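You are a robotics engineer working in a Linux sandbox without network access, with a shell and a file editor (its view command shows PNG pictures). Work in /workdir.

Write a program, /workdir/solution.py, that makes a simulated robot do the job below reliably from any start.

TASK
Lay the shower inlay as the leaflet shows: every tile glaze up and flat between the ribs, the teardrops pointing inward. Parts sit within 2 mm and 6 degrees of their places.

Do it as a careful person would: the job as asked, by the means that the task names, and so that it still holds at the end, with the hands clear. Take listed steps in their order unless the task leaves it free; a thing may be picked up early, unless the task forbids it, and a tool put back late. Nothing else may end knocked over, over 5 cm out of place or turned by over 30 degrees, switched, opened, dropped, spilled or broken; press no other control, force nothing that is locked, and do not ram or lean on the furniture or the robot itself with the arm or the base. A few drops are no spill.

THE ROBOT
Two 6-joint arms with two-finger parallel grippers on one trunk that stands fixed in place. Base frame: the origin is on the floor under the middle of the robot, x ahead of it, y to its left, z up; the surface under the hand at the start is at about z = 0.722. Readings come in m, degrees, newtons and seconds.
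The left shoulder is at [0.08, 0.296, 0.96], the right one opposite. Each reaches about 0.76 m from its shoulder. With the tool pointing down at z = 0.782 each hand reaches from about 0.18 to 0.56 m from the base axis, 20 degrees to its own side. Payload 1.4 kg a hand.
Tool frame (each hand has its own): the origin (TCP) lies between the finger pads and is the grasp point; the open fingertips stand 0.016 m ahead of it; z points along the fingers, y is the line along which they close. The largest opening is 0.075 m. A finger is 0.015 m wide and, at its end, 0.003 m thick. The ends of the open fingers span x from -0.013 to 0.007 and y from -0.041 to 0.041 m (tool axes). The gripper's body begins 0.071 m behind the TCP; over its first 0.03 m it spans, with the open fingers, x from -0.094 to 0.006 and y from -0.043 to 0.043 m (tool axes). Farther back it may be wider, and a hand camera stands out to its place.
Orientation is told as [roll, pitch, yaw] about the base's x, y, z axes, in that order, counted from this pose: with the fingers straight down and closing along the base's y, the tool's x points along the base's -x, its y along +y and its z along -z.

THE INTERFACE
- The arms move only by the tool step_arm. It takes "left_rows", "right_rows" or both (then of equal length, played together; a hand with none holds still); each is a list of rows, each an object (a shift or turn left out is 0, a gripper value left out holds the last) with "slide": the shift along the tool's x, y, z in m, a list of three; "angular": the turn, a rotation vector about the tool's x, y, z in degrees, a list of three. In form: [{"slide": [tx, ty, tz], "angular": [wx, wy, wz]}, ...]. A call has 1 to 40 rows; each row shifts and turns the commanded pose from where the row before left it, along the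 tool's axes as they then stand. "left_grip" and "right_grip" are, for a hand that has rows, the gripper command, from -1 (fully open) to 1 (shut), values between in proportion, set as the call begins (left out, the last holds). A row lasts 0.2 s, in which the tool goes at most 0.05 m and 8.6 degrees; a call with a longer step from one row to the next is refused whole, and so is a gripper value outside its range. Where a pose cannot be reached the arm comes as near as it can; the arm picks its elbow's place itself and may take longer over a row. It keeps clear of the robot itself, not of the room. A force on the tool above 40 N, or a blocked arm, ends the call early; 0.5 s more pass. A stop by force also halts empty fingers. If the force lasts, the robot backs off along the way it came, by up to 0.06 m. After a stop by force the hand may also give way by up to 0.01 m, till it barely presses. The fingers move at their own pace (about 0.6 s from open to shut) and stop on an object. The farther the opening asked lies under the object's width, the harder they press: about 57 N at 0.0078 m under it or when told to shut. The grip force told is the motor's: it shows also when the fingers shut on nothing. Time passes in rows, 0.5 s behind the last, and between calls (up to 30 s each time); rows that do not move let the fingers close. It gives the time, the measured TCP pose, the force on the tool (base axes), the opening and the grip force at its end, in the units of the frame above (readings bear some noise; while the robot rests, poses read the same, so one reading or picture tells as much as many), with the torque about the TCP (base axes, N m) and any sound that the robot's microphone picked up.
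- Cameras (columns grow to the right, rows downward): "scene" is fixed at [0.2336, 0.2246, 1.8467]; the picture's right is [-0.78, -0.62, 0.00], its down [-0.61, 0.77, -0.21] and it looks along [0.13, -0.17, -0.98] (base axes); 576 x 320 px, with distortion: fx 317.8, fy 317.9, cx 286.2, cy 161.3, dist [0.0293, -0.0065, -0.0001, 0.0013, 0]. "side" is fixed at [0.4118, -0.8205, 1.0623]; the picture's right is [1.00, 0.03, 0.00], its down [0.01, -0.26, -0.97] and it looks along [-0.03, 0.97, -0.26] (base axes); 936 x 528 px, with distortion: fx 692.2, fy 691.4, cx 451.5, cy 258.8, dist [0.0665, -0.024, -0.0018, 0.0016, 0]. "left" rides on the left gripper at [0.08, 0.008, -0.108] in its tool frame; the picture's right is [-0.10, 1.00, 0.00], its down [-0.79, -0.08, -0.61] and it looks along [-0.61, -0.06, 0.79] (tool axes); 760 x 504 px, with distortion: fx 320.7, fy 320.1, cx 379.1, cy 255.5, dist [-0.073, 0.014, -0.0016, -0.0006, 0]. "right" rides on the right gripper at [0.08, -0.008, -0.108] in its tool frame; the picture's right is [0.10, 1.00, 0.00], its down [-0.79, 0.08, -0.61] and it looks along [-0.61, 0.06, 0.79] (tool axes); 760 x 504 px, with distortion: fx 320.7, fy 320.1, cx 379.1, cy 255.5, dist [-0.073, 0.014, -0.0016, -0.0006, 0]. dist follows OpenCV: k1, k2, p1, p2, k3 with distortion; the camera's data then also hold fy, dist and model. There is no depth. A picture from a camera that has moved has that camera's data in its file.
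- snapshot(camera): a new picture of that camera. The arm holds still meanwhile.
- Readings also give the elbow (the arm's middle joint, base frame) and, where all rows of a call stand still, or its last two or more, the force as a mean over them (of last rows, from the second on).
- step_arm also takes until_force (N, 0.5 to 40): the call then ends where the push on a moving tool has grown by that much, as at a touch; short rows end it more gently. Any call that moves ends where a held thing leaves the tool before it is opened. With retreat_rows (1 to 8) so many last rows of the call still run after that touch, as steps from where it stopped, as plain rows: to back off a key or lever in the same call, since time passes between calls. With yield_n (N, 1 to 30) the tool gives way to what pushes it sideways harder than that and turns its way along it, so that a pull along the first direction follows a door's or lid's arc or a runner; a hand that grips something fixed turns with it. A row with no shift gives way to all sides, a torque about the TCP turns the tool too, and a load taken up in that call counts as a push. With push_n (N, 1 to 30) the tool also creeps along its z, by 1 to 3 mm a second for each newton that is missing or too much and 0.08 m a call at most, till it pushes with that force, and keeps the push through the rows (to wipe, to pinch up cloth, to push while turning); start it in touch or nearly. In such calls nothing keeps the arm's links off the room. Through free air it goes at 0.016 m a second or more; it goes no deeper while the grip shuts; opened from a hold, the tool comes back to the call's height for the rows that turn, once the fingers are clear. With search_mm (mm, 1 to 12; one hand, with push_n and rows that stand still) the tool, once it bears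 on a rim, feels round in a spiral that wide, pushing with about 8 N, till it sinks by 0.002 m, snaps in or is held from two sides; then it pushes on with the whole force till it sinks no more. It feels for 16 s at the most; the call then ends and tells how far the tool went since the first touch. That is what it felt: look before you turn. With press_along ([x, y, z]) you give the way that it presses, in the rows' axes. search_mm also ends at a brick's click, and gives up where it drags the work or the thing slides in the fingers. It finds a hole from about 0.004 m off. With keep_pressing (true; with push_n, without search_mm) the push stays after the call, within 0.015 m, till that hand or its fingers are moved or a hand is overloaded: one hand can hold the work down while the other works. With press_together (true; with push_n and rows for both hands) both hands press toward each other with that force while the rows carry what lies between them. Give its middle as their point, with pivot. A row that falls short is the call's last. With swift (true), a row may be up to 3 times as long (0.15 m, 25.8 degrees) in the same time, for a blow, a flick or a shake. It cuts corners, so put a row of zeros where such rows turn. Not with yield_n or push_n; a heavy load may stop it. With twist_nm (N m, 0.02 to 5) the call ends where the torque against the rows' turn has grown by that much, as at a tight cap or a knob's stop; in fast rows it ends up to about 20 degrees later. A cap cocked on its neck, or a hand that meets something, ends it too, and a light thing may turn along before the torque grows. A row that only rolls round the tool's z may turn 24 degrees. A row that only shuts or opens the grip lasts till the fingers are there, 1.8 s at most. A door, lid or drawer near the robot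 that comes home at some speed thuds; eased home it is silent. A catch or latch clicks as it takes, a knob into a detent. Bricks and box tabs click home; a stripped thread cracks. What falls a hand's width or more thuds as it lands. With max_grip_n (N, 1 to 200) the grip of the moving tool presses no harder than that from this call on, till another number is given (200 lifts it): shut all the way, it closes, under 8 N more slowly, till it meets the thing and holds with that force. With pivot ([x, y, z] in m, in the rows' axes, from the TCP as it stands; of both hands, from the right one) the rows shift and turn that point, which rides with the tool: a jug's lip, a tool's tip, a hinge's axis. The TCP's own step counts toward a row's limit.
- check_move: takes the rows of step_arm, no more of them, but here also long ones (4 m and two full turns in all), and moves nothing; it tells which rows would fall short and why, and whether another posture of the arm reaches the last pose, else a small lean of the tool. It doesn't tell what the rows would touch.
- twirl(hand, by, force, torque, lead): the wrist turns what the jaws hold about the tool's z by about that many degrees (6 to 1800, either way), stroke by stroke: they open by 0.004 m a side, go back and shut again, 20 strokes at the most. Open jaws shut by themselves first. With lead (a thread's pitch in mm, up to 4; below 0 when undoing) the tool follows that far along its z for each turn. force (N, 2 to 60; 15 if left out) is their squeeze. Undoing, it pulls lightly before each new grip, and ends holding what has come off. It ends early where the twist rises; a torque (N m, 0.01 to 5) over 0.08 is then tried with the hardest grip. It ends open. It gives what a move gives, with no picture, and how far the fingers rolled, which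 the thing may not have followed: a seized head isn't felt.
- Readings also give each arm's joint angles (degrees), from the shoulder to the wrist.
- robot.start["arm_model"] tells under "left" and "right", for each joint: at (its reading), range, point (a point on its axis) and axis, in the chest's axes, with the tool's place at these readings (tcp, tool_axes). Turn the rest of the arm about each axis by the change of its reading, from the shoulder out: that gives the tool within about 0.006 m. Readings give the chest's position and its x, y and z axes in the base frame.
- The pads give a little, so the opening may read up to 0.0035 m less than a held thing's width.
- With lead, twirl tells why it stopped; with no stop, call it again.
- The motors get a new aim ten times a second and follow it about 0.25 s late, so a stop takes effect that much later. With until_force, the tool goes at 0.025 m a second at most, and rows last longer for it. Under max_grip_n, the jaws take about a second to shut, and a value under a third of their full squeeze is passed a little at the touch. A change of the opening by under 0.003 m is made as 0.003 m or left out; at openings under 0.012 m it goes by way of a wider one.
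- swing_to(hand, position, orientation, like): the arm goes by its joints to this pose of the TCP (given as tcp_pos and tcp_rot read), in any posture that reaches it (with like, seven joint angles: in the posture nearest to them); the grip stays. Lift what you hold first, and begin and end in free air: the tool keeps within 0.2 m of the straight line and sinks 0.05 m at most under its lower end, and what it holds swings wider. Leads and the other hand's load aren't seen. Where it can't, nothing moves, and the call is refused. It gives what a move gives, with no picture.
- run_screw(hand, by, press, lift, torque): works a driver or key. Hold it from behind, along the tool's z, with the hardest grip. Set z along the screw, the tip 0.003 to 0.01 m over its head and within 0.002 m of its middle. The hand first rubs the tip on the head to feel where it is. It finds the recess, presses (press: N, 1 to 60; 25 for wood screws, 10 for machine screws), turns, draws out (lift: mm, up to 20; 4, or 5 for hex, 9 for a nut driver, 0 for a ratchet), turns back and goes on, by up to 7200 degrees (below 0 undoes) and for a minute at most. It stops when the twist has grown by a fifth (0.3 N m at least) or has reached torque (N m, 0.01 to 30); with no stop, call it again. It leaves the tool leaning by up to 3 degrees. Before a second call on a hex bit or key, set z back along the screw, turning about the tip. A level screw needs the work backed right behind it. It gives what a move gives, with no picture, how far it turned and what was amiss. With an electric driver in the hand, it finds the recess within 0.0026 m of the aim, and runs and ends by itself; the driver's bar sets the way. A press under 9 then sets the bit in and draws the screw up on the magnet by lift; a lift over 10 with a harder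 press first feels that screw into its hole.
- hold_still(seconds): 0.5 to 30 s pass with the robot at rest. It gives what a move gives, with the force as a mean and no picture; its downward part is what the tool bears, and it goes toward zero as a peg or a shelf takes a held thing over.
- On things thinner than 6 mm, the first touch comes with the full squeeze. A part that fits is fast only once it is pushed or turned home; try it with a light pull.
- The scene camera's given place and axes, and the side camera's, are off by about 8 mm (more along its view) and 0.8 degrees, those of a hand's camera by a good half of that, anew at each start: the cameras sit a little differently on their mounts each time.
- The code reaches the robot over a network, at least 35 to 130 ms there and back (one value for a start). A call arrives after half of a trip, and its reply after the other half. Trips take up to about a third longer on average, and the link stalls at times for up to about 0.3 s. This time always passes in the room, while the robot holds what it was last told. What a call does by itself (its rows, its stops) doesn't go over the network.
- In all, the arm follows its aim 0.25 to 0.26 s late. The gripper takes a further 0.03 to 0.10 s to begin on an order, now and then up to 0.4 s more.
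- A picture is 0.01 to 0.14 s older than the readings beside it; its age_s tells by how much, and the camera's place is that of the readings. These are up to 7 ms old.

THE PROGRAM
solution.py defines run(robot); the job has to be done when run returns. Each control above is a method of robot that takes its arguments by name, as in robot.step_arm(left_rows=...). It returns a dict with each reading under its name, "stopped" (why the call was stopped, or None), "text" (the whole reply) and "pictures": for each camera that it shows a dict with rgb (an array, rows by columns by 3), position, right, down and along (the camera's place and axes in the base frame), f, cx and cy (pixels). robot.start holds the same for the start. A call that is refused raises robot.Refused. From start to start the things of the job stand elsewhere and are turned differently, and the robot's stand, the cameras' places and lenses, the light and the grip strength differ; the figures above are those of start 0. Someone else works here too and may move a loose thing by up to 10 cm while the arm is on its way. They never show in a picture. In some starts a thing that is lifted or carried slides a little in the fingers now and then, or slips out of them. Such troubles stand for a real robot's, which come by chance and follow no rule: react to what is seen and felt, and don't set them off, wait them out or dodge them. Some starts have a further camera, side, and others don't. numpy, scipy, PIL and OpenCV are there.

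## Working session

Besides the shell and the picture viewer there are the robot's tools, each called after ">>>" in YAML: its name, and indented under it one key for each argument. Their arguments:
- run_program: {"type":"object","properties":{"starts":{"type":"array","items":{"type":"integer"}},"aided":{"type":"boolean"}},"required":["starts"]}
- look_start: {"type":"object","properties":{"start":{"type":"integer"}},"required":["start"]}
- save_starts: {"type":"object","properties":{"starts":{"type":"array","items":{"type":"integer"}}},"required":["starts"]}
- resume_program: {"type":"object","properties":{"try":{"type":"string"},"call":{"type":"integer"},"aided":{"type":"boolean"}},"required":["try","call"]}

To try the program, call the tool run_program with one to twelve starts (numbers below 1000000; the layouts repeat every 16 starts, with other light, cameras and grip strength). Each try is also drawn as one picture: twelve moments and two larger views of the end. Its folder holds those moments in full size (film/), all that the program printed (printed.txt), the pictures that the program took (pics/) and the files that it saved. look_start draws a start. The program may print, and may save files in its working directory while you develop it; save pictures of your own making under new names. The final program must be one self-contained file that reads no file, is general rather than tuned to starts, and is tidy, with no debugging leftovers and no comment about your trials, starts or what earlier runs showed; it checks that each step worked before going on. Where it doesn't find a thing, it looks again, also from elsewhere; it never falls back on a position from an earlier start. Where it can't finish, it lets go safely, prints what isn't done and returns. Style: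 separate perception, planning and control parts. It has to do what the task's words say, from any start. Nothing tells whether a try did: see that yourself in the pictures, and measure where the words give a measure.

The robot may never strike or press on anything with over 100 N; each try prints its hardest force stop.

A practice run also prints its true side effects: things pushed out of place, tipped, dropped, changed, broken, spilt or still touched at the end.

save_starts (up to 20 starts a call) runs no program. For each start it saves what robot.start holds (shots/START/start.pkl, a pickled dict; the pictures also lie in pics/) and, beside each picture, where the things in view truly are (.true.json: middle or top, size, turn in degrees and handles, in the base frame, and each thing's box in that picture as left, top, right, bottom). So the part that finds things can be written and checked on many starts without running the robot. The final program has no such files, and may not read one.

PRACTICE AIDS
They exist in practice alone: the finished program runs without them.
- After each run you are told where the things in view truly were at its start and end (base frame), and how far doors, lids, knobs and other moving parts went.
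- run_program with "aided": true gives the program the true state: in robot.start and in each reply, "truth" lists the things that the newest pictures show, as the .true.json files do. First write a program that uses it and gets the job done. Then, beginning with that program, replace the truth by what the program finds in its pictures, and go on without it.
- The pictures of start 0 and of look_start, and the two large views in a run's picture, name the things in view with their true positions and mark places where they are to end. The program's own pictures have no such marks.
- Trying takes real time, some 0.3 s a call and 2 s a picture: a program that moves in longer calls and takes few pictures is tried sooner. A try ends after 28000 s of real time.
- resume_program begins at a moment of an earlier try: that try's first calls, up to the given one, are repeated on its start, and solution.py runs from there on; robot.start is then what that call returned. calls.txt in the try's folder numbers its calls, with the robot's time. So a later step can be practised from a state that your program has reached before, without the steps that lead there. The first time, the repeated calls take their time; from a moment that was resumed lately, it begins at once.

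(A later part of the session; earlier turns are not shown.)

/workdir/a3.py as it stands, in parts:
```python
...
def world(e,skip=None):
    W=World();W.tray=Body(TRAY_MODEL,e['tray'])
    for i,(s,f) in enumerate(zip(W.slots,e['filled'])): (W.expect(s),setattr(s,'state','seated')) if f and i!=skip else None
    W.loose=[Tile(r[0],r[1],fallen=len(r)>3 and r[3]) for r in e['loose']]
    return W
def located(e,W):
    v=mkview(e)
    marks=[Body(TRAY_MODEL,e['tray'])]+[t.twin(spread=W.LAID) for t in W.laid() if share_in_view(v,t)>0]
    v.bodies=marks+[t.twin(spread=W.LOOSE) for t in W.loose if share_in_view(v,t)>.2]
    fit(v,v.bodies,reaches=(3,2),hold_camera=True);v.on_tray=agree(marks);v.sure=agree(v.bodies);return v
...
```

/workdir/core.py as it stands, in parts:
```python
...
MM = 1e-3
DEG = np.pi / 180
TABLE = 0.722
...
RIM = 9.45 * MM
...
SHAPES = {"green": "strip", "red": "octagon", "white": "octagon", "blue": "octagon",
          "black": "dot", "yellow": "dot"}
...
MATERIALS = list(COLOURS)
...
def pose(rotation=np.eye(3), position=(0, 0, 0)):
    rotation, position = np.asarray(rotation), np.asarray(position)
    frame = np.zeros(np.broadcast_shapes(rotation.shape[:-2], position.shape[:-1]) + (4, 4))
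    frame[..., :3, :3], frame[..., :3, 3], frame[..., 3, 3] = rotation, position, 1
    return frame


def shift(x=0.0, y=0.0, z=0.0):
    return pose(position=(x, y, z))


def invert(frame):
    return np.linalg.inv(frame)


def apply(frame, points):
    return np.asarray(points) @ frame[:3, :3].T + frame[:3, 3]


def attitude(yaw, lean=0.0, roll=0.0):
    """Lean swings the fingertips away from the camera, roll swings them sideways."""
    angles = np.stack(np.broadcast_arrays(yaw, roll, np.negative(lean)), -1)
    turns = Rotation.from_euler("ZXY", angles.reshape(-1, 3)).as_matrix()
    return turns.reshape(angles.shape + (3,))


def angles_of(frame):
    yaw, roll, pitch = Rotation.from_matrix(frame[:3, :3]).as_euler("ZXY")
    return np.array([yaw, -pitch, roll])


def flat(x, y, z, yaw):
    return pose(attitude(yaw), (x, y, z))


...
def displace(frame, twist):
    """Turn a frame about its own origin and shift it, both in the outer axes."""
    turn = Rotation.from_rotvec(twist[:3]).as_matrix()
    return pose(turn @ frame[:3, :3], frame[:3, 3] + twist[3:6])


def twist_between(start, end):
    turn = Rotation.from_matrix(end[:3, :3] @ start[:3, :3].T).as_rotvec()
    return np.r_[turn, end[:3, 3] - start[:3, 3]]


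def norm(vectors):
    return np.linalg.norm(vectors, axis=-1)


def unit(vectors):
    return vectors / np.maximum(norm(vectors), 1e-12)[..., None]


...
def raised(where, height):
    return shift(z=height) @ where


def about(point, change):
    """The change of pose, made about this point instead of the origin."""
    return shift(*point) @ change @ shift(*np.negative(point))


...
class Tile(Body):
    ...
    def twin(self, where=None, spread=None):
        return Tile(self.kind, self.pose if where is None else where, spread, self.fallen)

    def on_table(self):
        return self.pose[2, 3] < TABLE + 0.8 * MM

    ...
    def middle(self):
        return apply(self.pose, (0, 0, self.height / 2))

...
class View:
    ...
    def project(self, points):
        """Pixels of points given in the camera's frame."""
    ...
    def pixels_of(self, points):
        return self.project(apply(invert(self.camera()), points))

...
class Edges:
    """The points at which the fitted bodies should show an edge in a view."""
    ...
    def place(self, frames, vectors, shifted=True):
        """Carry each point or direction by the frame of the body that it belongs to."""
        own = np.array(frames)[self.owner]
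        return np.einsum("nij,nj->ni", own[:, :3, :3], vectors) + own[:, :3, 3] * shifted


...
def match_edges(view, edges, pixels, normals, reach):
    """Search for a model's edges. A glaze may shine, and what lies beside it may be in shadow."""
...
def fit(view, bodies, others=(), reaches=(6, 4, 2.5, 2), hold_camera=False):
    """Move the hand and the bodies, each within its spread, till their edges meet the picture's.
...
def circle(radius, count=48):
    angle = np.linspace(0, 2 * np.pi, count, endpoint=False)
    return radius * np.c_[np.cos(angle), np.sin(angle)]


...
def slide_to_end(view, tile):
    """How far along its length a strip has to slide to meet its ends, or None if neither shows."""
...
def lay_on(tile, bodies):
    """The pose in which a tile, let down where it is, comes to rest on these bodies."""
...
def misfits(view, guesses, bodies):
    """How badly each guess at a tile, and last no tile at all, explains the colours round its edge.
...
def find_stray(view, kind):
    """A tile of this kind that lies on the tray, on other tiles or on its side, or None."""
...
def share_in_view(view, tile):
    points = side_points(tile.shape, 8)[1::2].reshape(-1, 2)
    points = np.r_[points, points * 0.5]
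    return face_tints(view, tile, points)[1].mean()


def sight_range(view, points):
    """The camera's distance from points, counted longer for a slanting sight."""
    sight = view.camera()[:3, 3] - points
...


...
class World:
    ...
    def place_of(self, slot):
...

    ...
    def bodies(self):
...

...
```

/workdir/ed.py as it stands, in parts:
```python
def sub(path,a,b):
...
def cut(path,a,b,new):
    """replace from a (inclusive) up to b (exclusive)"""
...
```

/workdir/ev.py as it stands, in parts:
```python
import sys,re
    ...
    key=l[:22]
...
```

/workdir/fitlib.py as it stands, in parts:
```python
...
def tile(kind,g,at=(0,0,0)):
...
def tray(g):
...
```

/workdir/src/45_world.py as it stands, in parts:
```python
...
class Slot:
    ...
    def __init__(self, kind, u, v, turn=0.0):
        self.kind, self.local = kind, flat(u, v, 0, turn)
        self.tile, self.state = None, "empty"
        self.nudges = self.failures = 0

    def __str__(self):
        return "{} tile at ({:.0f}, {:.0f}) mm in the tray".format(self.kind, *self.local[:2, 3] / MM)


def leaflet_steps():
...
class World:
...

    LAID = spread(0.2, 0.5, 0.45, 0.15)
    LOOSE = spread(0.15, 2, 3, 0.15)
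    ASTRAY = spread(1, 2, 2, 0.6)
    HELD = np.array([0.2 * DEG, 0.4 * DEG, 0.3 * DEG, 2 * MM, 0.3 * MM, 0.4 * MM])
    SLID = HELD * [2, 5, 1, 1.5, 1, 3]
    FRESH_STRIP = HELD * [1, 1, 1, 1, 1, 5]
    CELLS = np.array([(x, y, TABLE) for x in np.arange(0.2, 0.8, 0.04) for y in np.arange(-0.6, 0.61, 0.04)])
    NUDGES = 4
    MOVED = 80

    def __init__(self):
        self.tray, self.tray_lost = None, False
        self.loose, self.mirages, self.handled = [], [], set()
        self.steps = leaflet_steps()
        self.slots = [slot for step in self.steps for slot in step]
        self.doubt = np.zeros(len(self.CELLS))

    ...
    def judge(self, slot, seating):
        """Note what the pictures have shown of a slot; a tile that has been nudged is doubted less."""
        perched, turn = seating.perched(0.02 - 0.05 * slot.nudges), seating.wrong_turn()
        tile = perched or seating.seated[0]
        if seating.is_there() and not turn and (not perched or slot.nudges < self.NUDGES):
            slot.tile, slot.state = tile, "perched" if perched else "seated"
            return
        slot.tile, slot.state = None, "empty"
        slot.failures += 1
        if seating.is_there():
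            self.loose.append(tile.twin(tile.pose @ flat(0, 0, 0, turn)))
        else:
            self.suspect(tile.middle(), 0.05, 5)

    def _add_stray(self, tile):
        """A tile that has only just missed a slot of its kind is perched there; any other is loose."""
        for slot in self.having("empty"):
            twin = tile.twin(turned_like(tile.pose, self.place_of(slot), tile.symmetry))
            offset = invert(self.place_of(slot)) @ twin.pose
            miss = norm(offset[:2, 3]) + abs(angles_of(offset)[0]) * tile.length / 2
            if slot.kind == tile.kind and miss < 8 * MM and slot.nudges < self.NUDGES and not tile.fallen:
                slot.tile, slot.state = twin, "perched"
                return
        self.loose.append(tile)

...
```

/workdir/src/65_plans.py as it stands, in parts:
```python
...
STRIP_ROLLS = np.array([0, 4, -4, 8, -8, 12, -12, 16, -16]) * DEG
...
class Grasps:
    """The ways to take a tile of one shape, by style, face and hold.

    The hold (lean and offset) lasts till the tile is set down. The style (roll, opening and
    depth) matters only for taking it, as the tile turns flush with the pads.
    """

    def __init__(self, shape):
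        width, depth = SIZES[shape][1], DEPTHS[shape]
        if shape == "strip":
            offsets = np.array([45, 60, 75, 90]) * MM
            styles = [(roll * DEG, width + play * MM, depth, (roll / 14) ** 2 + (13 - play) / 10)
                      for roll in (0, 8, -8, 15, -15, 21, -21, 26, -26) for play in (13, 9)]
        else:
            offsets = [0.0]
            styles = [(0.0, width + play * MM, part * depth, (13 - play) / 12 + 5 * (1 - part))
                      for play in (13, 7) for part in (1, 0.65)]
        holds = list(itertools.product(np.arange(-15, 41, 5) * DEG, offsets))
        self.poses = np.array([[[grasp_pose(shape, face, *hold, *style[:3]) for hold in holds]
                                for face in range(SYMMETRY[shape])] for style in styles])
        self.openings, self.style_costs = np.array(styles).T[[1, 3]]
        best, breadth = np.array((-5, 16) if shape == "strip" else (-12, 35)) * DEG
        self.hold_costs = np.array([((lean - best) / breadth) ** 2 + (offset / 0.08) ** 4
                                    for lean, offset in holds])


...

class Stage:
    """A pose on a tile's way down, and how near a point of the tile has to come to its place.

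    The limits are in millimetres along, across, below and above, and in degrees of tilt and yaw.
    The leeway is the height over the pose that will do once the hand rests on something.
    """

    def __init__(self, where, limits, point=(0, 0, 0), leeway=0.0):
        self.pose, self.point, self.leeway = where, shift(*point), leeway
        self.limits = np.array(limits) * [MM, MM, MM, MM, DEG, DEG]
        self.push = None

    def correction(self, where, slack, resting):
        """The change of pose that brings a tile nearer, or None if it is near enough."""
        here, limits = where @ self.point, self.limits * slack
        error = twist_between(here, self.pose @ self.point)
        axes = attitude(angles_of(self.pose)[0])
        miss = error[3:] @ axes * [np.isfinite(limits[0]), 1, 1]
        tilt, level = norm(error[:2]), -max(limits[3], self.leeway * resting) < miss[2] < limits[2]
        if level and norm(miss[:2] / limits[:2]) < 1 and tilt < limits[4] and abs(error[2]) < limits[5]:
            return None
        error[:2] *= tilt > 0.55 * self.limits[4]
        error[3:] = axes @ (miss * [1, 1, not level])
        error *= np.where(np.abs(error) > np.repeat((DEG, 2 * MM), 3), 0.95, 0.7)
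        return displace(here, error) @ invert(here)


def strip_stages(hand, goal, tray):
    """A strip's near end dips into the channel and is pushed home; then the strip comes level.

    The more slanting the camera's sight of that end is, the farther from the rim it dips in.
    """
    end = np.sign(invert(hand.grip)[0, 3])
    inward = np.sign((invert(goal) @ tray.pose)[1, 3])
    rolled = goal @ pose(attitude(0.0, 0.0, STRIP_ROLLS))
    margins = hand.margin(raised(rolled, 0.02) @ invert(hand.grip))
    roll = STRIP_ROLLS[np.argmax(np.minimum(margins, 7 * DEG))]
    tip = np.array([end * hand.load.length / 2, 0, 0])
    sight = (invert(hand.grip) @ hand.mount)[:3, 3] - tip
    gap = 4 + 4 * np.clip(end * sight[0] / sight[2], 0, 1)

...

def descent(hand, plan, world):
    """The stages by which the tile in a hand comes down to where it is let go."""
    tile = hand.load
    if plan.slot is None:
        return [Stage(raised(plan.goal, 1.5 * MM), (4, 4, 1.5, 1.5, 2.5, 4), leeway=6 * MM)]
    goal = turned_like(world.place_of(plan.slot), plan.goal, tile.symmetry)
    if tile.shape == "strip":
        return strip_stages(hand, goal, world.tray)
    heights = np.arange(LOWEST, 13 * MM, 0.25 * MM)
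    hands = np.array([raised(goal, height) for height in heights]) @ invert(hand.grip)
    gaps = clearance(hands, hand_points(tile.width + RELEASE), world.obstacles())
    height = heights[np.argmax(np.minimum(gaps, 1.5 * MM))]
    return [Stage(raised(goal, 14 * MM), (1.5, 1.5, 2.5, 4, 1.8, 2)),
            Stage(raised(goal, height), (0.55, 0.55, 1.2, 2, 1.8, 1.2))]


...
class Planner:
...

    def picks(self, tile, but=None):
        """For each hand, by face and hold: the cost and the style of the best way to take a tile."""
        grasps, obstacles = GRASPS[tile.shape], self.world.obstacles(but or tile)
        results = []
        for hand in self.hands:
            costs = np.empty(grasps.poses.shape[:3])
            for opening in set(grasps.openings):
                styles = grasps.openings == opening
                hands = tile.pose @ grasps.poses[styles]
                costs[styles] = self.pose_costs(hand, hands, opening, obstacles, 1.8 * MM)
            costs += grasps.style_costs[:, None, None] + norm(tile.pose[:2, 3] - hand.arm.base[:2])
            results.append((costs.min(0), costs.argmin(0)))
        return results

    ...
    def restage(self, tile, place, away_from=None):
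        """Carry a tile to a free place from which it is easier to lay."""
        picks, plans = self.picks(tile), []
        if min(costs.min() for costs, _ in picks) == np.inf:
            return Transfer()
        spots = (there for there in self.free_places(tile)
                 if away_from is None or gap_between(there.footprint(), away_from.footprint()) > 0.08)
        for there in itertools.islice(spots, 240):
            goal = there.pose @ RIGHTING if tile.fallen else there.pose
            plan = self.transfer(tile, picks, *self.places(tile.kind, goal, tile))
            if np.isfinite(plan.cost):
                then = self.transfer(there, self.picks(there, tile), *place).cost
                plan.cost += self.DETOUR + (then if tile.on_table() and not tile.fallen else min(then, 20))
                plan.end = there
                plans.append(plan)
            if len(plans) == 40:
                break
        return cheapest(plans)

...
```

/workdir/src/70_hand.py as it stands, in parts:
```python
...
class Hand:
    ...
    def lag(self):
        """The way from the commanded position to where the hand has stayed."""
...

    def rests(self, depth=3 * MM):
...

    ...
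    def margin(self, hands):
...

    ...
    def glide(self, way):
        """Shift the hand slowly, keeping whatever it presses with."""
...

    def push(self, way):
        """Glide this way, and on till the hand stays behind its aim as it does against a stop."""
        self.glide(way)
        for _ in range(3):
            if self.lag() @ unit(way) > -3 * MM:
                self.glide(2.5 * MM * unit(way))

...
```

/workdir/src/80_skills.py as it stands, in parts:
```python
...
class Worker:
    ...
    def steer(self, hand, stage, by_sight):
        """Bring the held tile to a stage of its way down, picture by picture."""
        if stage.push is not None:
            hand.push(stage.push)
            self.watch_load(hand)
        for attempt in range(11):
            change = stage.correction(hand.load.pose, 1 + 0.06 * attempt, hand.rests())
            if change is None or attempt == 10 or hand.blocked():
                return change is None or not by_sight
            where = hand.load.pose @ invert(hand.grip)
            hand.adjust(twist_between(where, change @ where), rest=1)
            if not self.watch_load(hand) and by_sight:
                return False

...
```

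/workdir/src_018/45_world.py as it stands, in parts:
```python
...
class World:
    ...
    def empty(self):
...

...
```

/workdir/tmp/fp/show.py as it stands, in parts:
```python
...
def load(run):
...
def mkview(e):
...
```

```bash
cd /workdir && python ev.py 021_start31 36 200 | head -60; python show.py 021_start31 41,42,43,44,45,46 f
```

```text
44 CHECK green (94, 0) 0 NOT FILLED 42 3 perched -1.10/1.16 -2.38/1.53 -3.52/2.32 [0.93 1. 0.99] [0.18 -0.26 0.01] [0. -4.5 5.69] [0. -0. -47.05]
44 drag green left 1.0 [599.2 44.3 740.0] [85.7 -0. -47.0] spot [-0.3 0.5 14.5] att [79.1 -10. -15. ] way [-7.3 0.5] green (94, 0) t308
48 ! the fingers did not come to the tile
51 CHECK green (94, 0) 0 NOT FILLED 49 3 perched -0.63/0.70 -1.78/2.10 -2.42/2.83 [0.99 0.97 0.98] [-0.09 0.04 -0.03] [0. -4.5 5.69] [0. -0. -47.05]
51 drag green left 1.2 [599.2 44.3 740.0] [85.7 -0. -47.0] spot [0. 2.8 16. ] att [-40.8 30. 0. ] way [-7.3 0.5] green (94, 0) t355
57 CHECK green (94, 0) 0 NOT FILLED 55 3 perched -0.75/0.56 -1.99/0.99 -3.28/1.42 [1. 1. 1.] [0.03 -0.26 -0.2 ] [0. -4.5 5.69] [0. -0. -47.05]
57 drag green left 0.9 [599.2 44.3 740.0] [85.7 -0. -47.0] spot [-0.3 0.5 14.5] att [79.1 -10. -15. ] way [-7.3 0.5] green (94, 0) t384
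64 CHECK green (94, 0) 0 NOT FILLED 62 3 perched -0.86/0.13 -2.06/1.53 -2.70/2.25 [1. 0.99 0.99] [-0.1 0.12 -0.04] [0. -4.5 5.69] [0. -0. -47.05]
64 drag green left 0.9 [599.2 44.3 740.0] [85.7 -0. -47.0] spot [-0.3 0.5 14.5] att [79.1 -10. -15. ] way [-7.3 0.5] green (94, 0) t424
72 CHECK green (94, 0) 0 NOT FILLED 70 3 empty -0.79/0.12 -1.89/1.34 -2.49/1.92 [1. 0.75 1. ] [-1.93 0.2 -0.03] [0. 4.5 4.77] [-0. -0. 40.04]
72 drag green left -3.3 [590.2 44.9 739.1] [85.7 0. 40.0] spot [-3.5 -0.8 16.3] att [-10.3 30. -15. ] way [-17.3 10. ] None t464
77 STRAY green [84.9 -13.5 9.4] [89.8 0. -0. ] 1.0 loose 78
78 take green left 6.7 [584.5 31.7 743.8] [85.6 0. -0. ] grasp [180. 15. 15.] [77.4 -0.5 7.5] 27.2 green (94, 0) t500
79 ! the tile is not where it was
84 STRAY green [84.0 -9.4 8.8 ] [90.4 1.5 3.4] 0.9 loose 85
85 take green left 7.3 [583.9 35.9 743.2 ] [86.1 1.5 3.4] grasp [180. 20. 15.] [76.7 -0.5 7.5] 27.2 green (94, 0) t558
86 ! the tile is not where it was
86 STRAY green [84.4 4.1 9.0] [89.8 -0.5 2.2] 0.8 loose 87
87 take green left 7.9 [585.3 49.4 743.4] [85.5 -0.5 2.2] grasp [180. 20. 15.] [76.7 -0.5 7.5] 23.2 green (94, 0) t578
88 ! the tile is not where it was
94 NO ['green (94, 0)', 'green (-94, 0)'] [] 0.0s
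94 ! no tile can be had
100 NO ['green (94, 0)', 'green (-94, 0)'] [] 0.0s
100 ! no tile can be had
106 NO ['green (94, 0)', 'green (-94, 0)'] [] 0.0s
106 ! no tile can be had
112 NO ['green (94, 0)', 'green (-94, 0)'] [] 0.0s
112 ! no tile can be had
114 STRAY green [81.4 2.9 9.9] [90.6 0.7 -5.3] 0.8 loose 115
115 take green left 7.1 [582.2 48.5 744.3] [86.3 0.7 -5.3] grasp [180. 20. 8.] [61.7 -0.1 8.5] 27.2 green (94, 0) t874
118 ! the tile is not where it was
118 take green left 7.7 [582.2 48.5 744.3] [86.3 0.7 -5.3] grasp [180. 10. 8.] [63.2 -0.1 8.5] 23.2 green (94, 0) t889
121 ! the tile is not where it was
121 END cpu 155 looks 122
```

View /workdir/tmp/v.png

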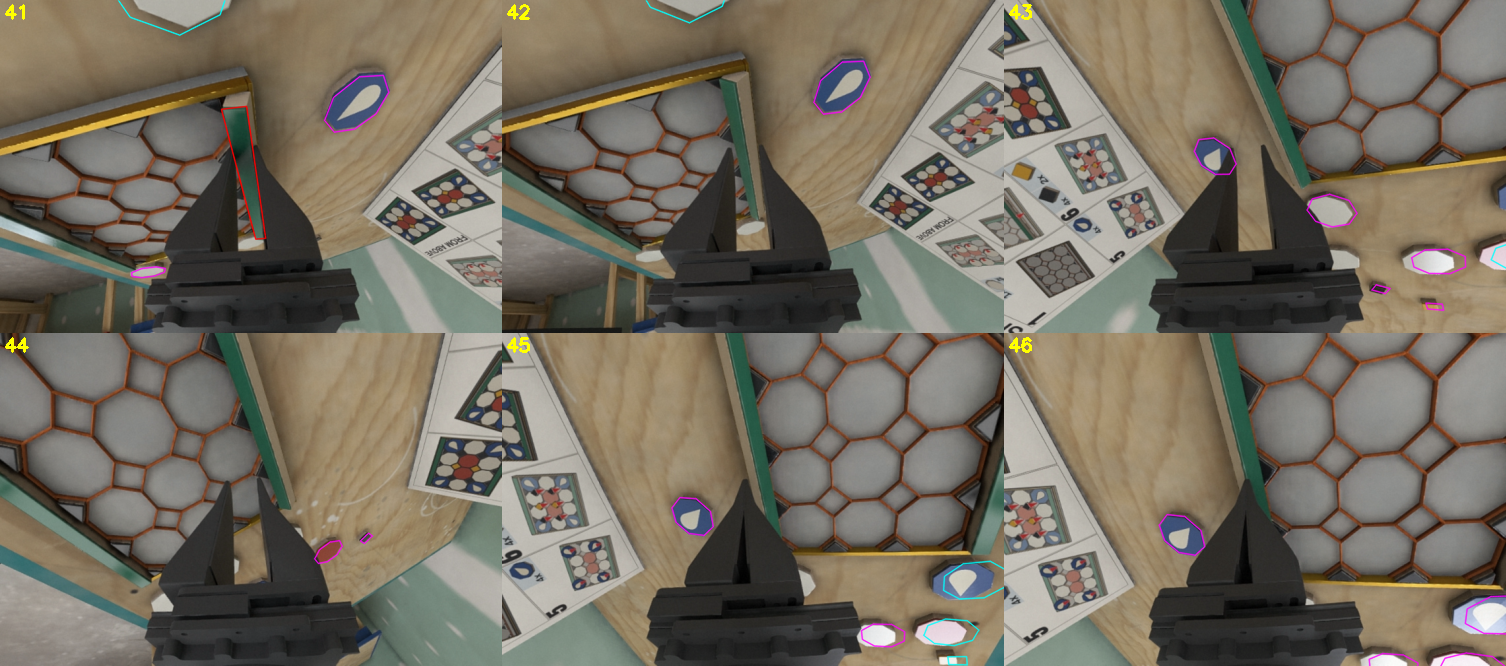

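```bash
cd /workdir && cp -r src src_021 && cat ed.py && python - <<'E'
from ed import *
f='src/65_plans.py'
sub(f,'''    depth) matters only for taking it, as the tile turns flush with the pads.
    """
''','''    depth) matters only for taking it, as the tile turns flush with the pads. After a steep
    roll it does so only in part: such a grasp is too rough to lay the tile with.
    """
''')
sub(f,'''        self.openings, self.style_costs = np.array(styles).T[[1, 3]]
''','''        rolls, self.openings, _, self.style_costs = np.array(styles).T
        self.rough = np.abs(rolls) > 18 * DEG
''')
sub(f,'''    def picks(self, tile, but=None):''','''    def picks(self, tile, but=None, rough=False):''')
sub(f,'''            costs = np.empty(grasps.poses.shape[:3])
            for opening in set(grasps.openings):
                styles = grasps.openings == opening
''','''            costs = np.full(grasps.poses.shape[:3], np.inf)
            for opening in set(grasps.openings):
                styles = (grasps.openings == opening) & (rough | ~grasps.rough)
''')
sub(f,'''        picks, plans = self.picks(tile), []
        if min(''','''        picks, plans = self.picks(tile, rough=True), []
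        if min(''')
cut(f,'class Stage:','def descent(','''class Stage:
    """A pose on a tile's way down, and how near a point of the tile has to come to its place.

    The limits are in millimetres along, across, below and above, and in degrees of tilt and yaw.
    The leeway is the height over the pose that will do once the hand rests on something. A
    stage may begin with a push into a corner; while cornered, the point is not steered sideways.
    """

    def __init__(self, where, limits, point=(0, 0, 0), leeway=0.0):
        self.pose, self.point, self.leeway = where, shift(*point), leeway
        self.limits = np.array(limits) * [MM, MM, MM, MM, DEG, DEG]
        self.axes = attitude(angles_of(where)[0])
        self.push, self.cornered = None, False

    def astray(self, where, slack=1.0):
        miss = ((self.pose - where) @ self.point)[:3, 3] @ self.axes
        return norm(miss[:2] / self.limits[:2]) > slack

    def correction(self, where, slack, resting):
        """The change of pose that brings a tile nearer, or None if it is near enough."""
        here, limits = where @ self.point, self.limits * slack
        error = twist_between(here, self.pose @ self.point)
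        tilt, level = norm(error[:2]), -max(limits[3], self.leeway * resting) < error[5] < limits[2]
        if level and not self.astray(where, slack) and tilt < limits[4] and abs(error[2]) < limits[5]:
            return None
        error *= np.repeat((tilt > 0.55 * self.limits[4], 1, not self.cornered, not level), (2, 1, 2, 1))
        error *= np.where(np.abs(error) > np.repeat((DEG, 2 * MM), 3), 0.95, 0.7)
        return displace(here, error) @ invert(here)


def strip_stages(hand, goal, tray):
    """A strip's near end dips into the channel and is pushed into its corner; then it comes level.

    The more slanting the camera's sight of that end is, the farther from the corner it dips in.
    """
    end = np.sign(invert(hand.grip)[0, 3])
    inward = np.sign((invert(goal) @ tray.pose)[1, 3])
    rolled = goal @ pose(attitude(0.0, 0.0, STRIP_ROLLS))
    margins = hand.margin(raised(rolled, 0.02) @ invert(hand.grip))
    roll = STRIP_ROLLS[np.argmax(np.minimum(margins, 7 * DEG))]
    tip = np.array([end * hand.load.length / 2, 0, 0])
    sight = (invert(hand.grip) @ hand.mount)[:3, 3] - tip
    gap = 4 + 4 * np.clip(end * sight[0] / sight[2], 0, 1)

    def stage(height, back, aside, pitch, limits):
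        turn = about(tip, pose(attitude(0.0, -end * pitch * DEG) @ attitude(0.0, 0.0, roll)))
        lift = height * MM + hand.load.width / 2 * abs(np.sin(roll))
        where = goal @ shift(-end * back * MM, inward * aside * MM, lift) @ turn
        return Stage(where, limits, tip, RIM - 2.5 * MM - lift)

    hover = stage(13, gap, 1.3, 4, (2, 0.9, 1.5, 3, 1.4, 0.4))
    dip = stage(3.5, gap, 1.0, 4, (2.5, 1.4, 2.5, 1.5, 1.4, 0.5))
    home = stage(3, -0.7, -0.4, 3.5, (3.8, 2.2, 3.5, 2.5, 1.6, 0.35))
    level = stage(1.2, -0.7, -0.4, 0, (4.2, 2.4, 2.5, 1.6, 1.2, 0.5))
    home.push = goal[:3, :3] @ [end * (gap + 4), -inward * 4, 0] * MM
    home.cornered = level.cornered = True
    return [hover, dip, home, level]


''')
f='src/70_hand.py'
sub(f,'''        """Glide this way, and on till the hand stays behind its aim as it does against a stop."""
        self.glide(way)
''','''        """Glide this way without weighing on anything, till the hand lags as it does against a stop."""
        if self.rests(1.5 * MM):
            self.glide([0, 0, self.lag()[2] - self.free_lag + MM])
        self.glide(way)
''')
f='src/80_skills.py'
sub(f,'''        for attempt in range(11):
            change =''','''        for attempt in range(11):
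            if stage.cornered and stage.astray(hand.load.pose):
                return False
            change =''')
f='src/45_world.py'
sub(f,'''        self.nudges = self.failures = 0

''','''        self.nudges = self.failures = 0

    def may_nudge(self):
        return SHAPES[self.kind] != "strip" and self.nudges < 4

''')
sub(f,'''    NUDGES = 4
''','')
sub(f,'(not perched or slot.nudges < self.NUDGES)','(not perched or slot.may_nudge())')
sub(f,'miss < 8 * MM and slot.nudges < self.NUDGES and not tile.fallen:','miss < 8 * MM and slot.may_nudge():')
E
sed -n '/^def strip_stages/,/^def descent/p' src/65_plans.py | tail -5; python build.py
```

```text
def sub(path,a,b):
    path='/workdir/'+path if path.startswith(('src/','dev_')) else '/workdir/src/'+path
    s=open(path).read(); assert s.count(a)==1,(path,a,s.count(a)); open(path,'w').write(s.replace(a,b))
def cut(path,a,b,new):
    """replace from a (inclusive) up to b (exclusive)"""
    path='/workdir/'+path if path.startswith(('src/','dev_')) else '/workdir/src/'+path
    s=open(path).read(); assert s.count(a)==1,(path,a,s.count(a)); i=s.index(a); j=len(s) if b is None else s.index(b,i+1)
    open(path,'w').write(s[:i]+new+s[j:])
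    home.cornered = level.cornered = True
    return [hover, dip, home, level]


def descent(hand, plan, world):
```

```bash
cd /workdir && python show.py 021_start31 77,79,84,86,88,114,116,117,118 f; awk '/#7[7-9] /,/#80 /' runs/021_start31/log.txt | cut -c1-200;  awk '/#114 /,/#122 /' runs/021_start31/log.txt | cut -c1-200
```

```text
  #77 l sure11 s32 d[ 0.04 -0.58  0.18  2.76  1.29  0.18] z112.3 e35 loose 18 missing {'green'}
STRAY green [ 84.94 -13.58   9.45] [89.89  0.   -0.  ] 1.00 loose 78
  #78 l sure11 s5 d[ 0.18  0.    0.17  1.3   2.71 -0.39] z91.7 e30 loose 19 missing 
PLAN take green left 6.74 [584.57  31.78 743.85] [85.62  0.   -0.  ] grasp [180.  15.  15.] [77.4 -0.5  7.5] 27.2 green tile at (94, 0) mm in the tray 3.0s t 500.7
  #79 l sure11 s1 d[-0.07  0.1  -0.   -0.94 -0.22 -0.11] z75.1 e32 loose 18 missing {'green'}
TROUBLE the tile is not where it was
  #80 l sure11 s4 d[ 0.07  0.04  0.1  -0.92  2.57 -0.65] z110.5 e28 loose 18 missing {'green'}
  #114 l sure11 s49 WAITED d[ 0.04 -0.56  0.12  5.41  0.47 -1.11] z82.7 e69 loose 18 missing {'green'}
STRAY green [81.4   2.96  9.95] [90.6   0.7  -5.37] 0.82 loose 115
  #115 l sure11 s60 WAITED d[-0.16 -0.44  0.   -2.47  4.13 -1.76] z36.4 e16 loose 19 missing 
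PLAN take green left 7.19 [582.27  48.54 744.35] [86.32  0.7  -5.37] grasp [180.  20.   8.] [61.7 -0.1  8.5] 27.2 green tile at (94, 0) mm in the tray 3.0s t 874.6
  #116 l sure11 s2 d[-0.02  0.09 -0.05 -0.78 -0.8   0.12] z78.9 e33 loose 19 missing 
  #117 l sure11 s1 d[-0.02  0.01 -0.04 -0.95 -0.54  0.1 ] z49.3 e40
    adjust [  0.32   0.17  -0.03  -0.19  -0.25 -17.79] lag [0.14 0.99 1.69] F [-1.  -0.3  0.7]
  #118 l sure11 s0 d[-0.05 -0.    0.05 -1.11  0.12  0.22] z30.6 e42
TROUBLE the tile is not where it was
PLAN take green left 7.77 [582.27  48.54 744.35] [86.32  0.7  -5.37] grasp [180.  10.   8.] [63.2 -0.1  8.5] 23.2 green tile at (94, 0) mm in the tray 2.9s t 889.3
  #119 l sure11 s6 d[ 0.01  0.06  0.2  -1.41  2.27 -0.86] z75.5 e23 loose 19 missing 
  #120 l sure11 s2 d[-0.01  0.02  0.07 -0.87  0.81  0.26] z49.1 e27
    adjust [  0.41  -0.08   0.29   1.2    0.46 -17.51] lag [1.   0.14 1.76] F [ 3.9 -1.6 -0.5]
  #121 l sure11 s1 d[ 0.07  0.06  0.15 -1.15  0.9  -0.46] z31.0 e28
TROUBLE the tile is not where it was
EMPTY ['green tile at (94, 0) mm in the trayempty'] t 901.8
END cpu 155 looks 122
```

View /workdir/tmp/v.png

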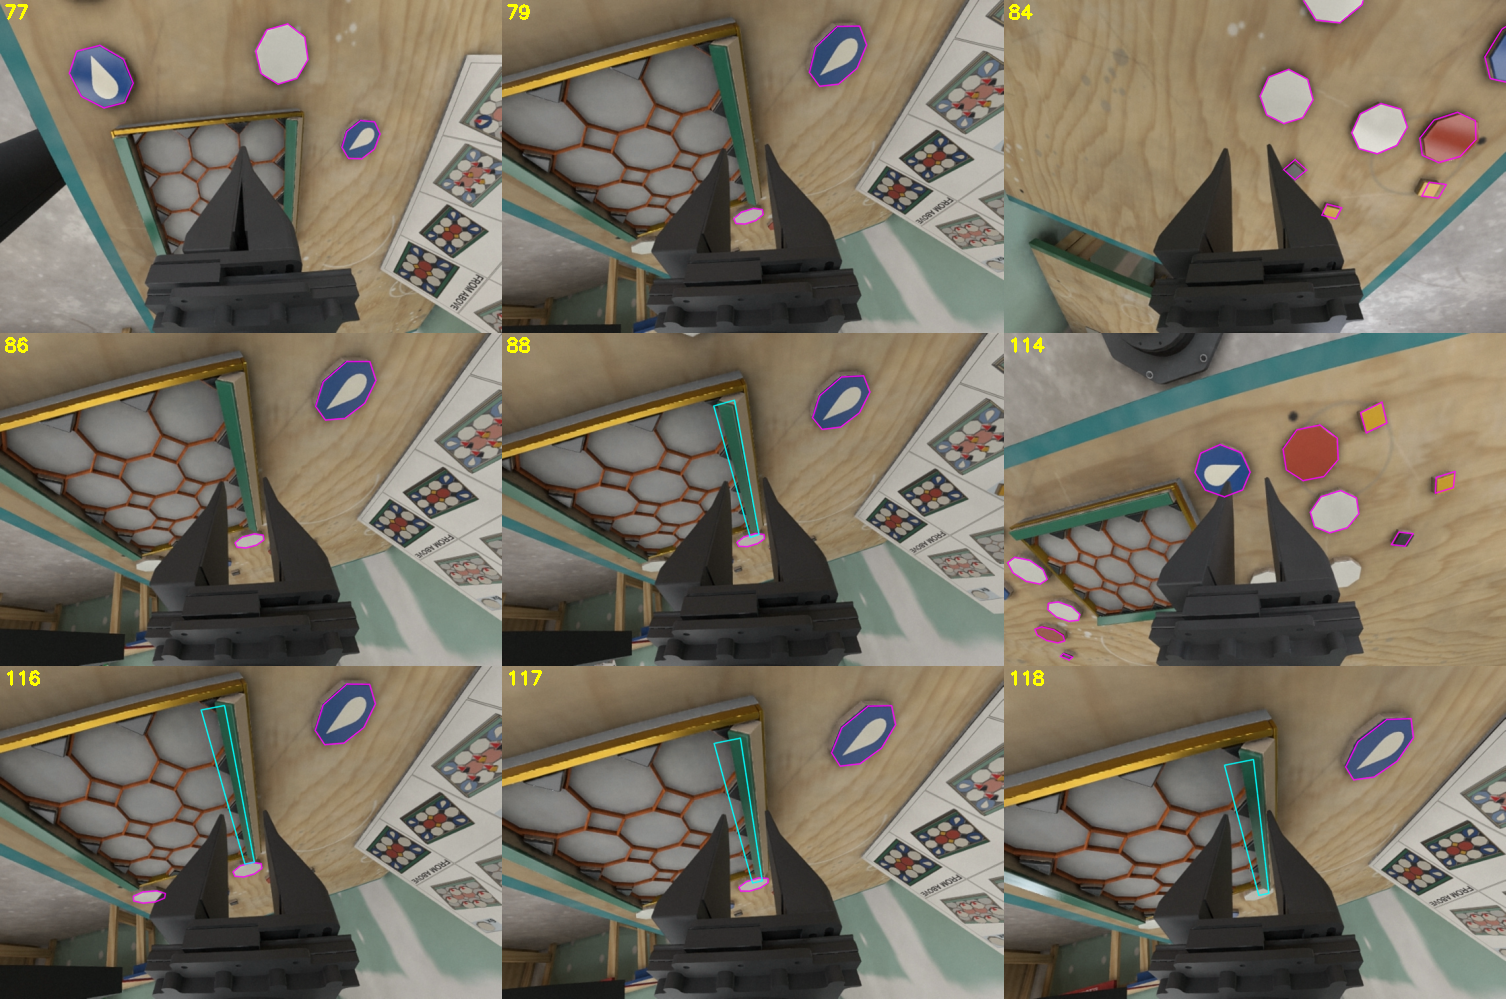

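```bash
cd /workdir && cat > f1.py <<'E'
from a3 import *
import sys
L=load('021_start31')
def rel(W,t):
    r=invert(W.tray.pose)@t.pose;return f'{(r[:3,3]/MM).round(1)}{(angles_of(r)/DEG).round(1)}'
for n in [42,43,44,45,50,51,77,78,79,85,86,88,115,116,117,118]:
    e=L[n];W=world(e);W.loose=[t for t in W.loose if t.kind!='green' or t.on_table()]
    v=located(e,W);s=W.slots[0]
    g=Tile('green',W.place_of(s)@shift(0,-4.5*MM));g.pose=lay_on(g,W.bodies());t=g.twin(spread=W.ASTRAY)
    fit(v,[t],v.bodies,reaches=(7,5,3,2),hold_camera=True)
    t0=time.time();st=find_stray(v,'green')
    print(n,f'{t.score:.2f}',rel(W,t),'|',st and (rel(W,st),round(st.score,2),st.fallen),f'{time.time()-t0:.1f}s')
E
python f1.py
```

```text
42 0.93 [98.1 -0.3  5.3][ 90.3  -0.6 -47.4] | None 1.8s
43 1.00 [98.6  0.8  5.7][ 89.8   0.3 -47.3] | None 1.5s
44 0.99 [98.5 -0.   5.5][ 90.   -0.1 -47.5] | None 1.8s
45 1.00 [98.5  0.   5.5][ 89.9   0.2 -47.2] | ('[84.  18.1  8.6][91.5  4.   4.8]', np.float64(0.98), False) 1.9s
50 0.96 [98.5  0.1  5.4][ 90.1  -0.2 -47.5] | None 1.7s
51 0.97 [98.5  0.   5.5][ 89.9   0.1 -47.4] | None 2.0s
77 1.00 [98.6 -0.4  5.7][ 90.    0.2 -46.9] | None 1.9s
78 0.99 [98.4  0.   5.6][ 90.   -0.1 -46.6] | None 1.7s
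79 0.99 [97.8 -0.9  5.5][ 89.9   0.  -46.3] | None 2.1s
85 1.00 [98.2  0.   5.7][ 90.   -0.1 -46.3] | ('[84.  -9.5  8.8][90.4  1.4  3.5]', np.float64(0.94), False) 2.1s
86 0.94 [97.7 -0.9  5.5][ 89.9   0.1 -46.2] | None 1.8s
88 0.99 [97.7 -0.9  5.4][ 89.9   0.2 -46.2] | None 1.9s
115 1.00 [98.2  0.   6.1][ 89.9   0.1 -47. ] | None 1.9s
116 0.99 [97.7 -0.8  5.5][ 89.8   0.1 -46.3] | None 2.1s
117 0.99 [97.6 -0.8  5.6][ 89.8   0.1 -46.2] | None 2.1s
118 0.92 [97.7 -0.6  5.4][ 89.7   0.4 -46.3] | None 1.7s
```

```bash
cd /workdir && python show.py 021_start47 83,97,98,99,100,144 f; awk '/#97 /,/#101 /' runs/021_start47/log.txt | cut -c1-200;  awk '/#143 /,/#146 /' runs/021_start47/log.txt | cut -c1-200
```

```text
  #97 r sure11 s4 d[ 0.15 -0.19 -0.38  0.   -0.18  0.38] z64.5 e35 loose 19 missing {'green'}
PLAN take green left 7.39 [718.58 295.21 722.  ] [63.12 -0.    0.  ] grasp [  0.  10. -26.] [-63.2  -0.5   8.5] 27.2 green tile at (-94, 0) mm in the tray 7.1s t 564.6
STRAY green [ 39.   396.31  -4.8 ] [140.16  -0.92  44.21] 0.85 loose 98
  #98 l sure10 s1 d[ 0.01  0.07  0.13 -1.38  0.76 -0.54] z53.2 e16 loose 20 missing 
TROUBLE the tile is not where it was
  #99 l sure11 s2 d[-0.12  0.08  0.03 -0.66 -2.35 -0.53] z101.2 e41 loose 20 missing 
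PLAN take green left 8.33 [567.37 441.09 729.6 ] [136.18  -0.92  44.21] grasp [180.  40.  21.] [44.4 -0.9  7.1] 27.2 [510.96 528.44] 3.8s t 600.7
STRAY green! [ 46.02 423.19 -12.22] [141.02  -1.71   1.52] 0.82 loose 100
  #100 l sure11 s4 d[ 0.1  -0.24  0.14  1.07 -0.16  0.3 ] z58.3 e21 loose 20 missing 
TROUBLE the tile is not where it was
PLAN take green left 7.92 [718.39 295.33 722.  ] [63.22 -0.    0.  ] grasp [  0.   5. -26.] [-94.3  -0.9   7.6] 23.2 green tile at (-94, 0) mm in the tray 6.2s t 612.3
  #101 l sure10 s0 d[ 0.02 -0.06  0.09 -0.94  0.86  0.01] z53.8 e22 loose 20 missing 
  #143 l sure11 s2 d[ 0.02 -0.13 -0.12 -0.34 -1.34 -0.11] z68.2 e41
CHECK green tile at (-94, 0) mm in the tray 1 filled 143 1 seated  +0.15/1.23 [0.73] [0.17]
PLAN take green! left 8.46 [576.5  467.66 722.  ] [134.07  -0.     0.  ] grasp [180.   5.   0.] [49.3 -0.   9.5] 27.2 [579.06 460.34] 8.2s t 781.9
  #144 l sure11 s5 d[-0.08 -0.05  0.19  0.37 -1.83  0.67] z53.9 e26 loose 19 missing 
TROUBLE the tile is not where it was
  #145 l sure10 s0 d[ 0.05 -0.02  0.   -0.75  0.36 -0.2 ] z85.6 e38 loose 18 missing {'green'}
  #146 l sure10 s2 d[-0.03  0.18  0.08 -0.53 -0.69  0.41] z80.1 e44 loose 18 missing {'green'}
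```

View /workdir/tmp/v.png

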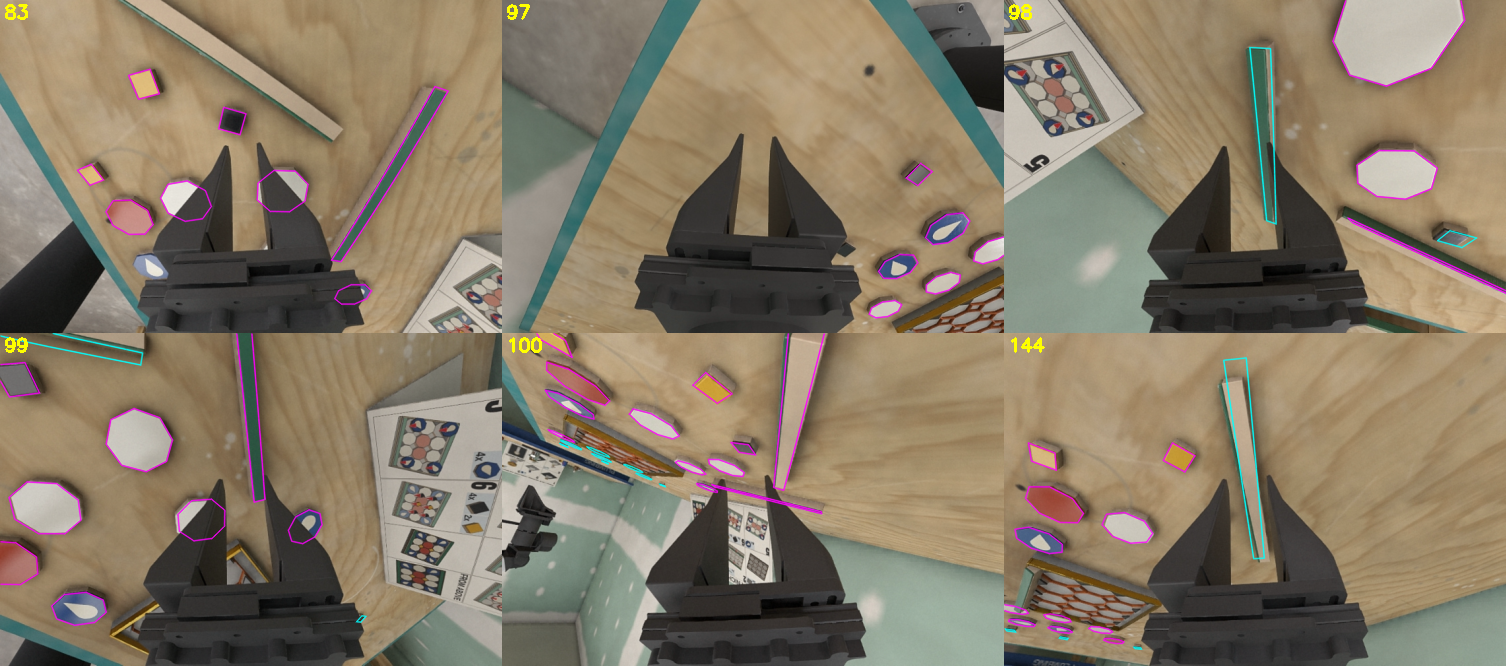

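```bash
cd /workdir && cat > f2.py <<'E'
from a3 import *
import sys,core
L=load('021_start47')
def rel(t,T):
    r=invert(T)@t.pose;return f'{(r[:3,3]/MM).round(1)}{(angles_of(r)/DEG).round(0)}'
T=flat(.5765,.46766,TABLE,134.07*DEG)@shift(float(sys.argv[1])*MM)
for n in range(83,157):
    e=L[n]
    if e['load']: continue
    W=world(e);W.loose=[t for t in W.loose if t.kind!='green' or t.pose[0,3]>.68]
    v=mkview(e);t=Tile('green',T,W.LOOSE,fallen=True);sh=share_in_view(v,t)
    if sh<.25: continue
    v=located(e,W)
    fit(v,[t],v.bodies,reaches=(7,5,3,2),hold_camera=True)
    t0=time.time();st=find_stray(v,'green')
    print(n,f'share{sh:.2f} r{sight_range(v,t.middle()):.2f} {t.score:.2f} gain{np.diff(misfits(v,[t],v.bodies))[0]:.2f}',rel(t,T),'slide',slide_to_end(v,t),'|',st and (rel(st,T),f'{st.score:.2f}',st.fallen),f'{time.time()-t0:.1f}s')
E
python f2.py 0
```

```text
83 share0.88 r0.20 0.54 gain1.28 [-0.1  0.8 -0. ][ 3. -0.  0.] slide None | None 1.8s
84 share0.91 r0.21 0.69 gain1.34 [-0.   0.3 -0.1][3. 0. 0.] slide None | None 1.8s
85 share0.75 r0.27 0.45 gain1.33 [-0.  1. -0.][3. 0. 0.] slide 0.17400000000000002 | None 1.8s
88 share0.69 r0.22 0.52 gain0.86 [ 0.  -0.1 -0. ][ 3. -0. -0.] slide None | None 1.9s
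89 share0.91 r0.71 0.64 gain1.35 [ 0.  -0.4 -0. ][ 3. -0.  0.] slide None | None 1.7s
90 share0.84 r0.85 0.88 gain1.18 [ 0.  -0.5 -0. ][ 3. -0. -0.] slide None | None 1.5s
91 share0.69 r0.95 0.90 gain0.94 [ 0.  -0.2 -0. ][ 3. -0.  0.] slide None | None 1.1s
94 share0.59 r0.26 0.53 gain0.91 [ 0.  -0.1 -0. ][ 3. -0.  0.] slide None | None 1.6s
98 share0.88 r0.73 0.93 gain1.33 [ 0.1 -2.1 -0. ][ 3. -0.  0.] slide None | None 2.0s
100 share0.97 r0.41 0.53 gain1.50 [-0.2  0.2 -0. ][ 3. -0.  0.] slide None | ('[0.  0.4 0.2][ 3. -2.  2.]', '0.82', True) 1.3s
101 share0.88 r0.77 0.95 gain1.31 [ 0.  -0.5 -0. ][ 3. -0.  0.] slide None | ('[-33.2  34.7  13.6][11.  5. 47.]', '0.86', False) 1.9s
102 share0.59 r0.90 1.00 gain0.99 [ 0. -1. -0.][ 2. -0.  0.] slide None | None 1.4s
103 share0.25 r1.03 0.98 gain0.55 [ 0.1 -2.  -0. ][ 2. -0.  0.] slide None | None 1.0s
104 share0.28 r1.04 0.98 gain0.55 [ 0.1 -1.6 -0. ][ 2. -0.  0.] slide None | None 0.9s
105 share0.25 r1.04 0.99 gain0.56 [ 0.1 -1.4 -0. ][ 2. -0.  0.] slide None | None 0.9s
106 share0.31 r1.04 0.98 gain0.56 [ 0.1 -1.6 -0. ][ 2. -0.  0.] slide None | None 0.9s
114 share0.31 r1.31 0.89 gain0.59 [ 0.  -0.1 -0. ][ 2. -0. -0.] slide None | None 1.2s
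144 share1.00 r0.27 0.50 gain1.30 [-0.1  0.5 -0. ][ 3. -0.  0.] slide None | None 1.4s
145 share1.00 r0.22 0.51 gain1.66 [ 0.   0.4 -0.1][ 3.  0. -0.] slide None | None 2.1s
146 share0.62 r0.22 0.63 gain1.06 [ 0.   0.3 -0.1][ 3.  0. -0.] slide None | None 1.9s
148 share0.28 r0.27 0.51 gain0.84 [-0.   0.8 -0. ][3. 0. 0.] slide None | None 1.8s
149 share0.69 r0.22 0.49 gain0.82 [-0.   0.5 -0. ][ 3. -0.  0.] slide None | None 1.9s
150 share0.31 r0.35 0.77 gain0.65 [-0.1  1.2 -0. ][ 3. -0.  0.] slide None | None 1.9s
155 share0.97 r0.25 0.40 gain1.06 [-0.6  0.4 -0. ][3. 0. 0.] slide None | None 1.9s
```

```bash
cd /workdir && cat > f3.py <<'E'
from a3 import *
import sys,core
L=load('021_start47')
T=flat(.5765,.46766,TABLE,137.07*DEG)@shift(float(sys.argv[1])*MM);ims=[]
for n in map(int,sys.argv[2].split(',')):
    e=L[n];W=world(e);W.loose=[t for t in W.loose if t.kind!='green' or t.pose[0,3]>.68]
    v=located(e,W);t=Tile('green',T,W.LOOSE,fallen=True);fit(v,[t],v.bodies,reaches=(7,5,3,2),hold_camera=True)
    E=Edges(v,[t],v.bodies);px=v.project(E.points);nm=unit(v.project(E.points+1e-5*E.tangents)-px)@[[0,1],[-1,0]];nm*=np.sign((nm*E.outward).sum(1))[:,None]
    found,cl=match_edges(v,E,px,nm,2);miss=((found-px)*nm).sum(1)
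    print(n,f'{t.score:.2f}',[(MATERIALS[E.inside[k]],MATERIALS[E.outside[k]],int((E.edge==g).sum()),round(float(cl[E.edge==g].mean()),1),round(float(np.median(miss[E.edge==g])),1)) for g in np.unique(E.edge) for k in [np.flatnonzero(E.edge==g)[0]]])
    for end in (-1,1):
        c=v.pixels_of(apply(t.pose,(end*.1,0,.012)));h=60;k=190/h
        im=cv2.warpAffine(v.rgb,np.array([[1/k,0,c[0]-h],[0,1/k,c[1]-h]]),(380,380),flags=cv2.INTER_CUBIC|cv2.WARP_INVERSE_MAP)
        for q,o in zip((px-c+h)*k,cl*(abs(miss)<1)): cv2.circle(im,tuple(np.round(q).astype(int)),1,(255,0,0) if o<.5 else (0,255,255),-1)
        ims.append(im)
cv2.imwrite('tmp/v.png',np.vstack([np.hstack(ims[i:i+4]) for i in range(0,len(ims),4)])[...,::-1])
E
python f3.py 0 84,144,145,155
```

```text
84 0.69 [('bare', 'wood', 117, 1.0, -0.1), ('bare', 'wood', 5, 0.0, -0.5), ('band', 'bare', 112, 1.0, 0.6), ('band', 'wood', 105, 0.9, 0.3), ('band', 'wood', 2, 0.0, -1.7)]
144 0.50 [('bare', 'wood', 9, 0.0, -0.5), ('bare', 'wood', 103, 0.9, -0.4), ('bare', 'wood', 2, 1.0, -0.2), ('bare', 'band', 1, 0.0, 2.0), ('bare', 'band', 100, 0.6, -1.9), ('band', 'wood', 1, 0.0, -0.2), ('band', 'wood', 103, 0.9, -0.1)]
145 0.51 [('bare', 'wood', 128, 1.0, -1.1), ('bare', 'wood', 7, 0.0, -0.8), ('bare', 'wood', 5, 0.0, -2.5), ('band', 'bare', 131, 1.0, -0.5), ('band', 'wood', 123, 0.8, -0.9), ('band', 'wood', 3, 0.0, 1.2)]
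155 0.40 [('bare', 'wood', 118, 1.0, -0.5), ('bare', 'wood', 3, 0.0, 0.1), ('bare', 'wood', 1, 1.0, 0.3), ('bare', 'wood', 2, 0.0, -1.2), ('bare', 'wood', 9, 0.0, -2.2), ('bare', 'band', 121, 0.3, -2.5), ('band', 'wood', 122, 0.9, -0.4)]
```

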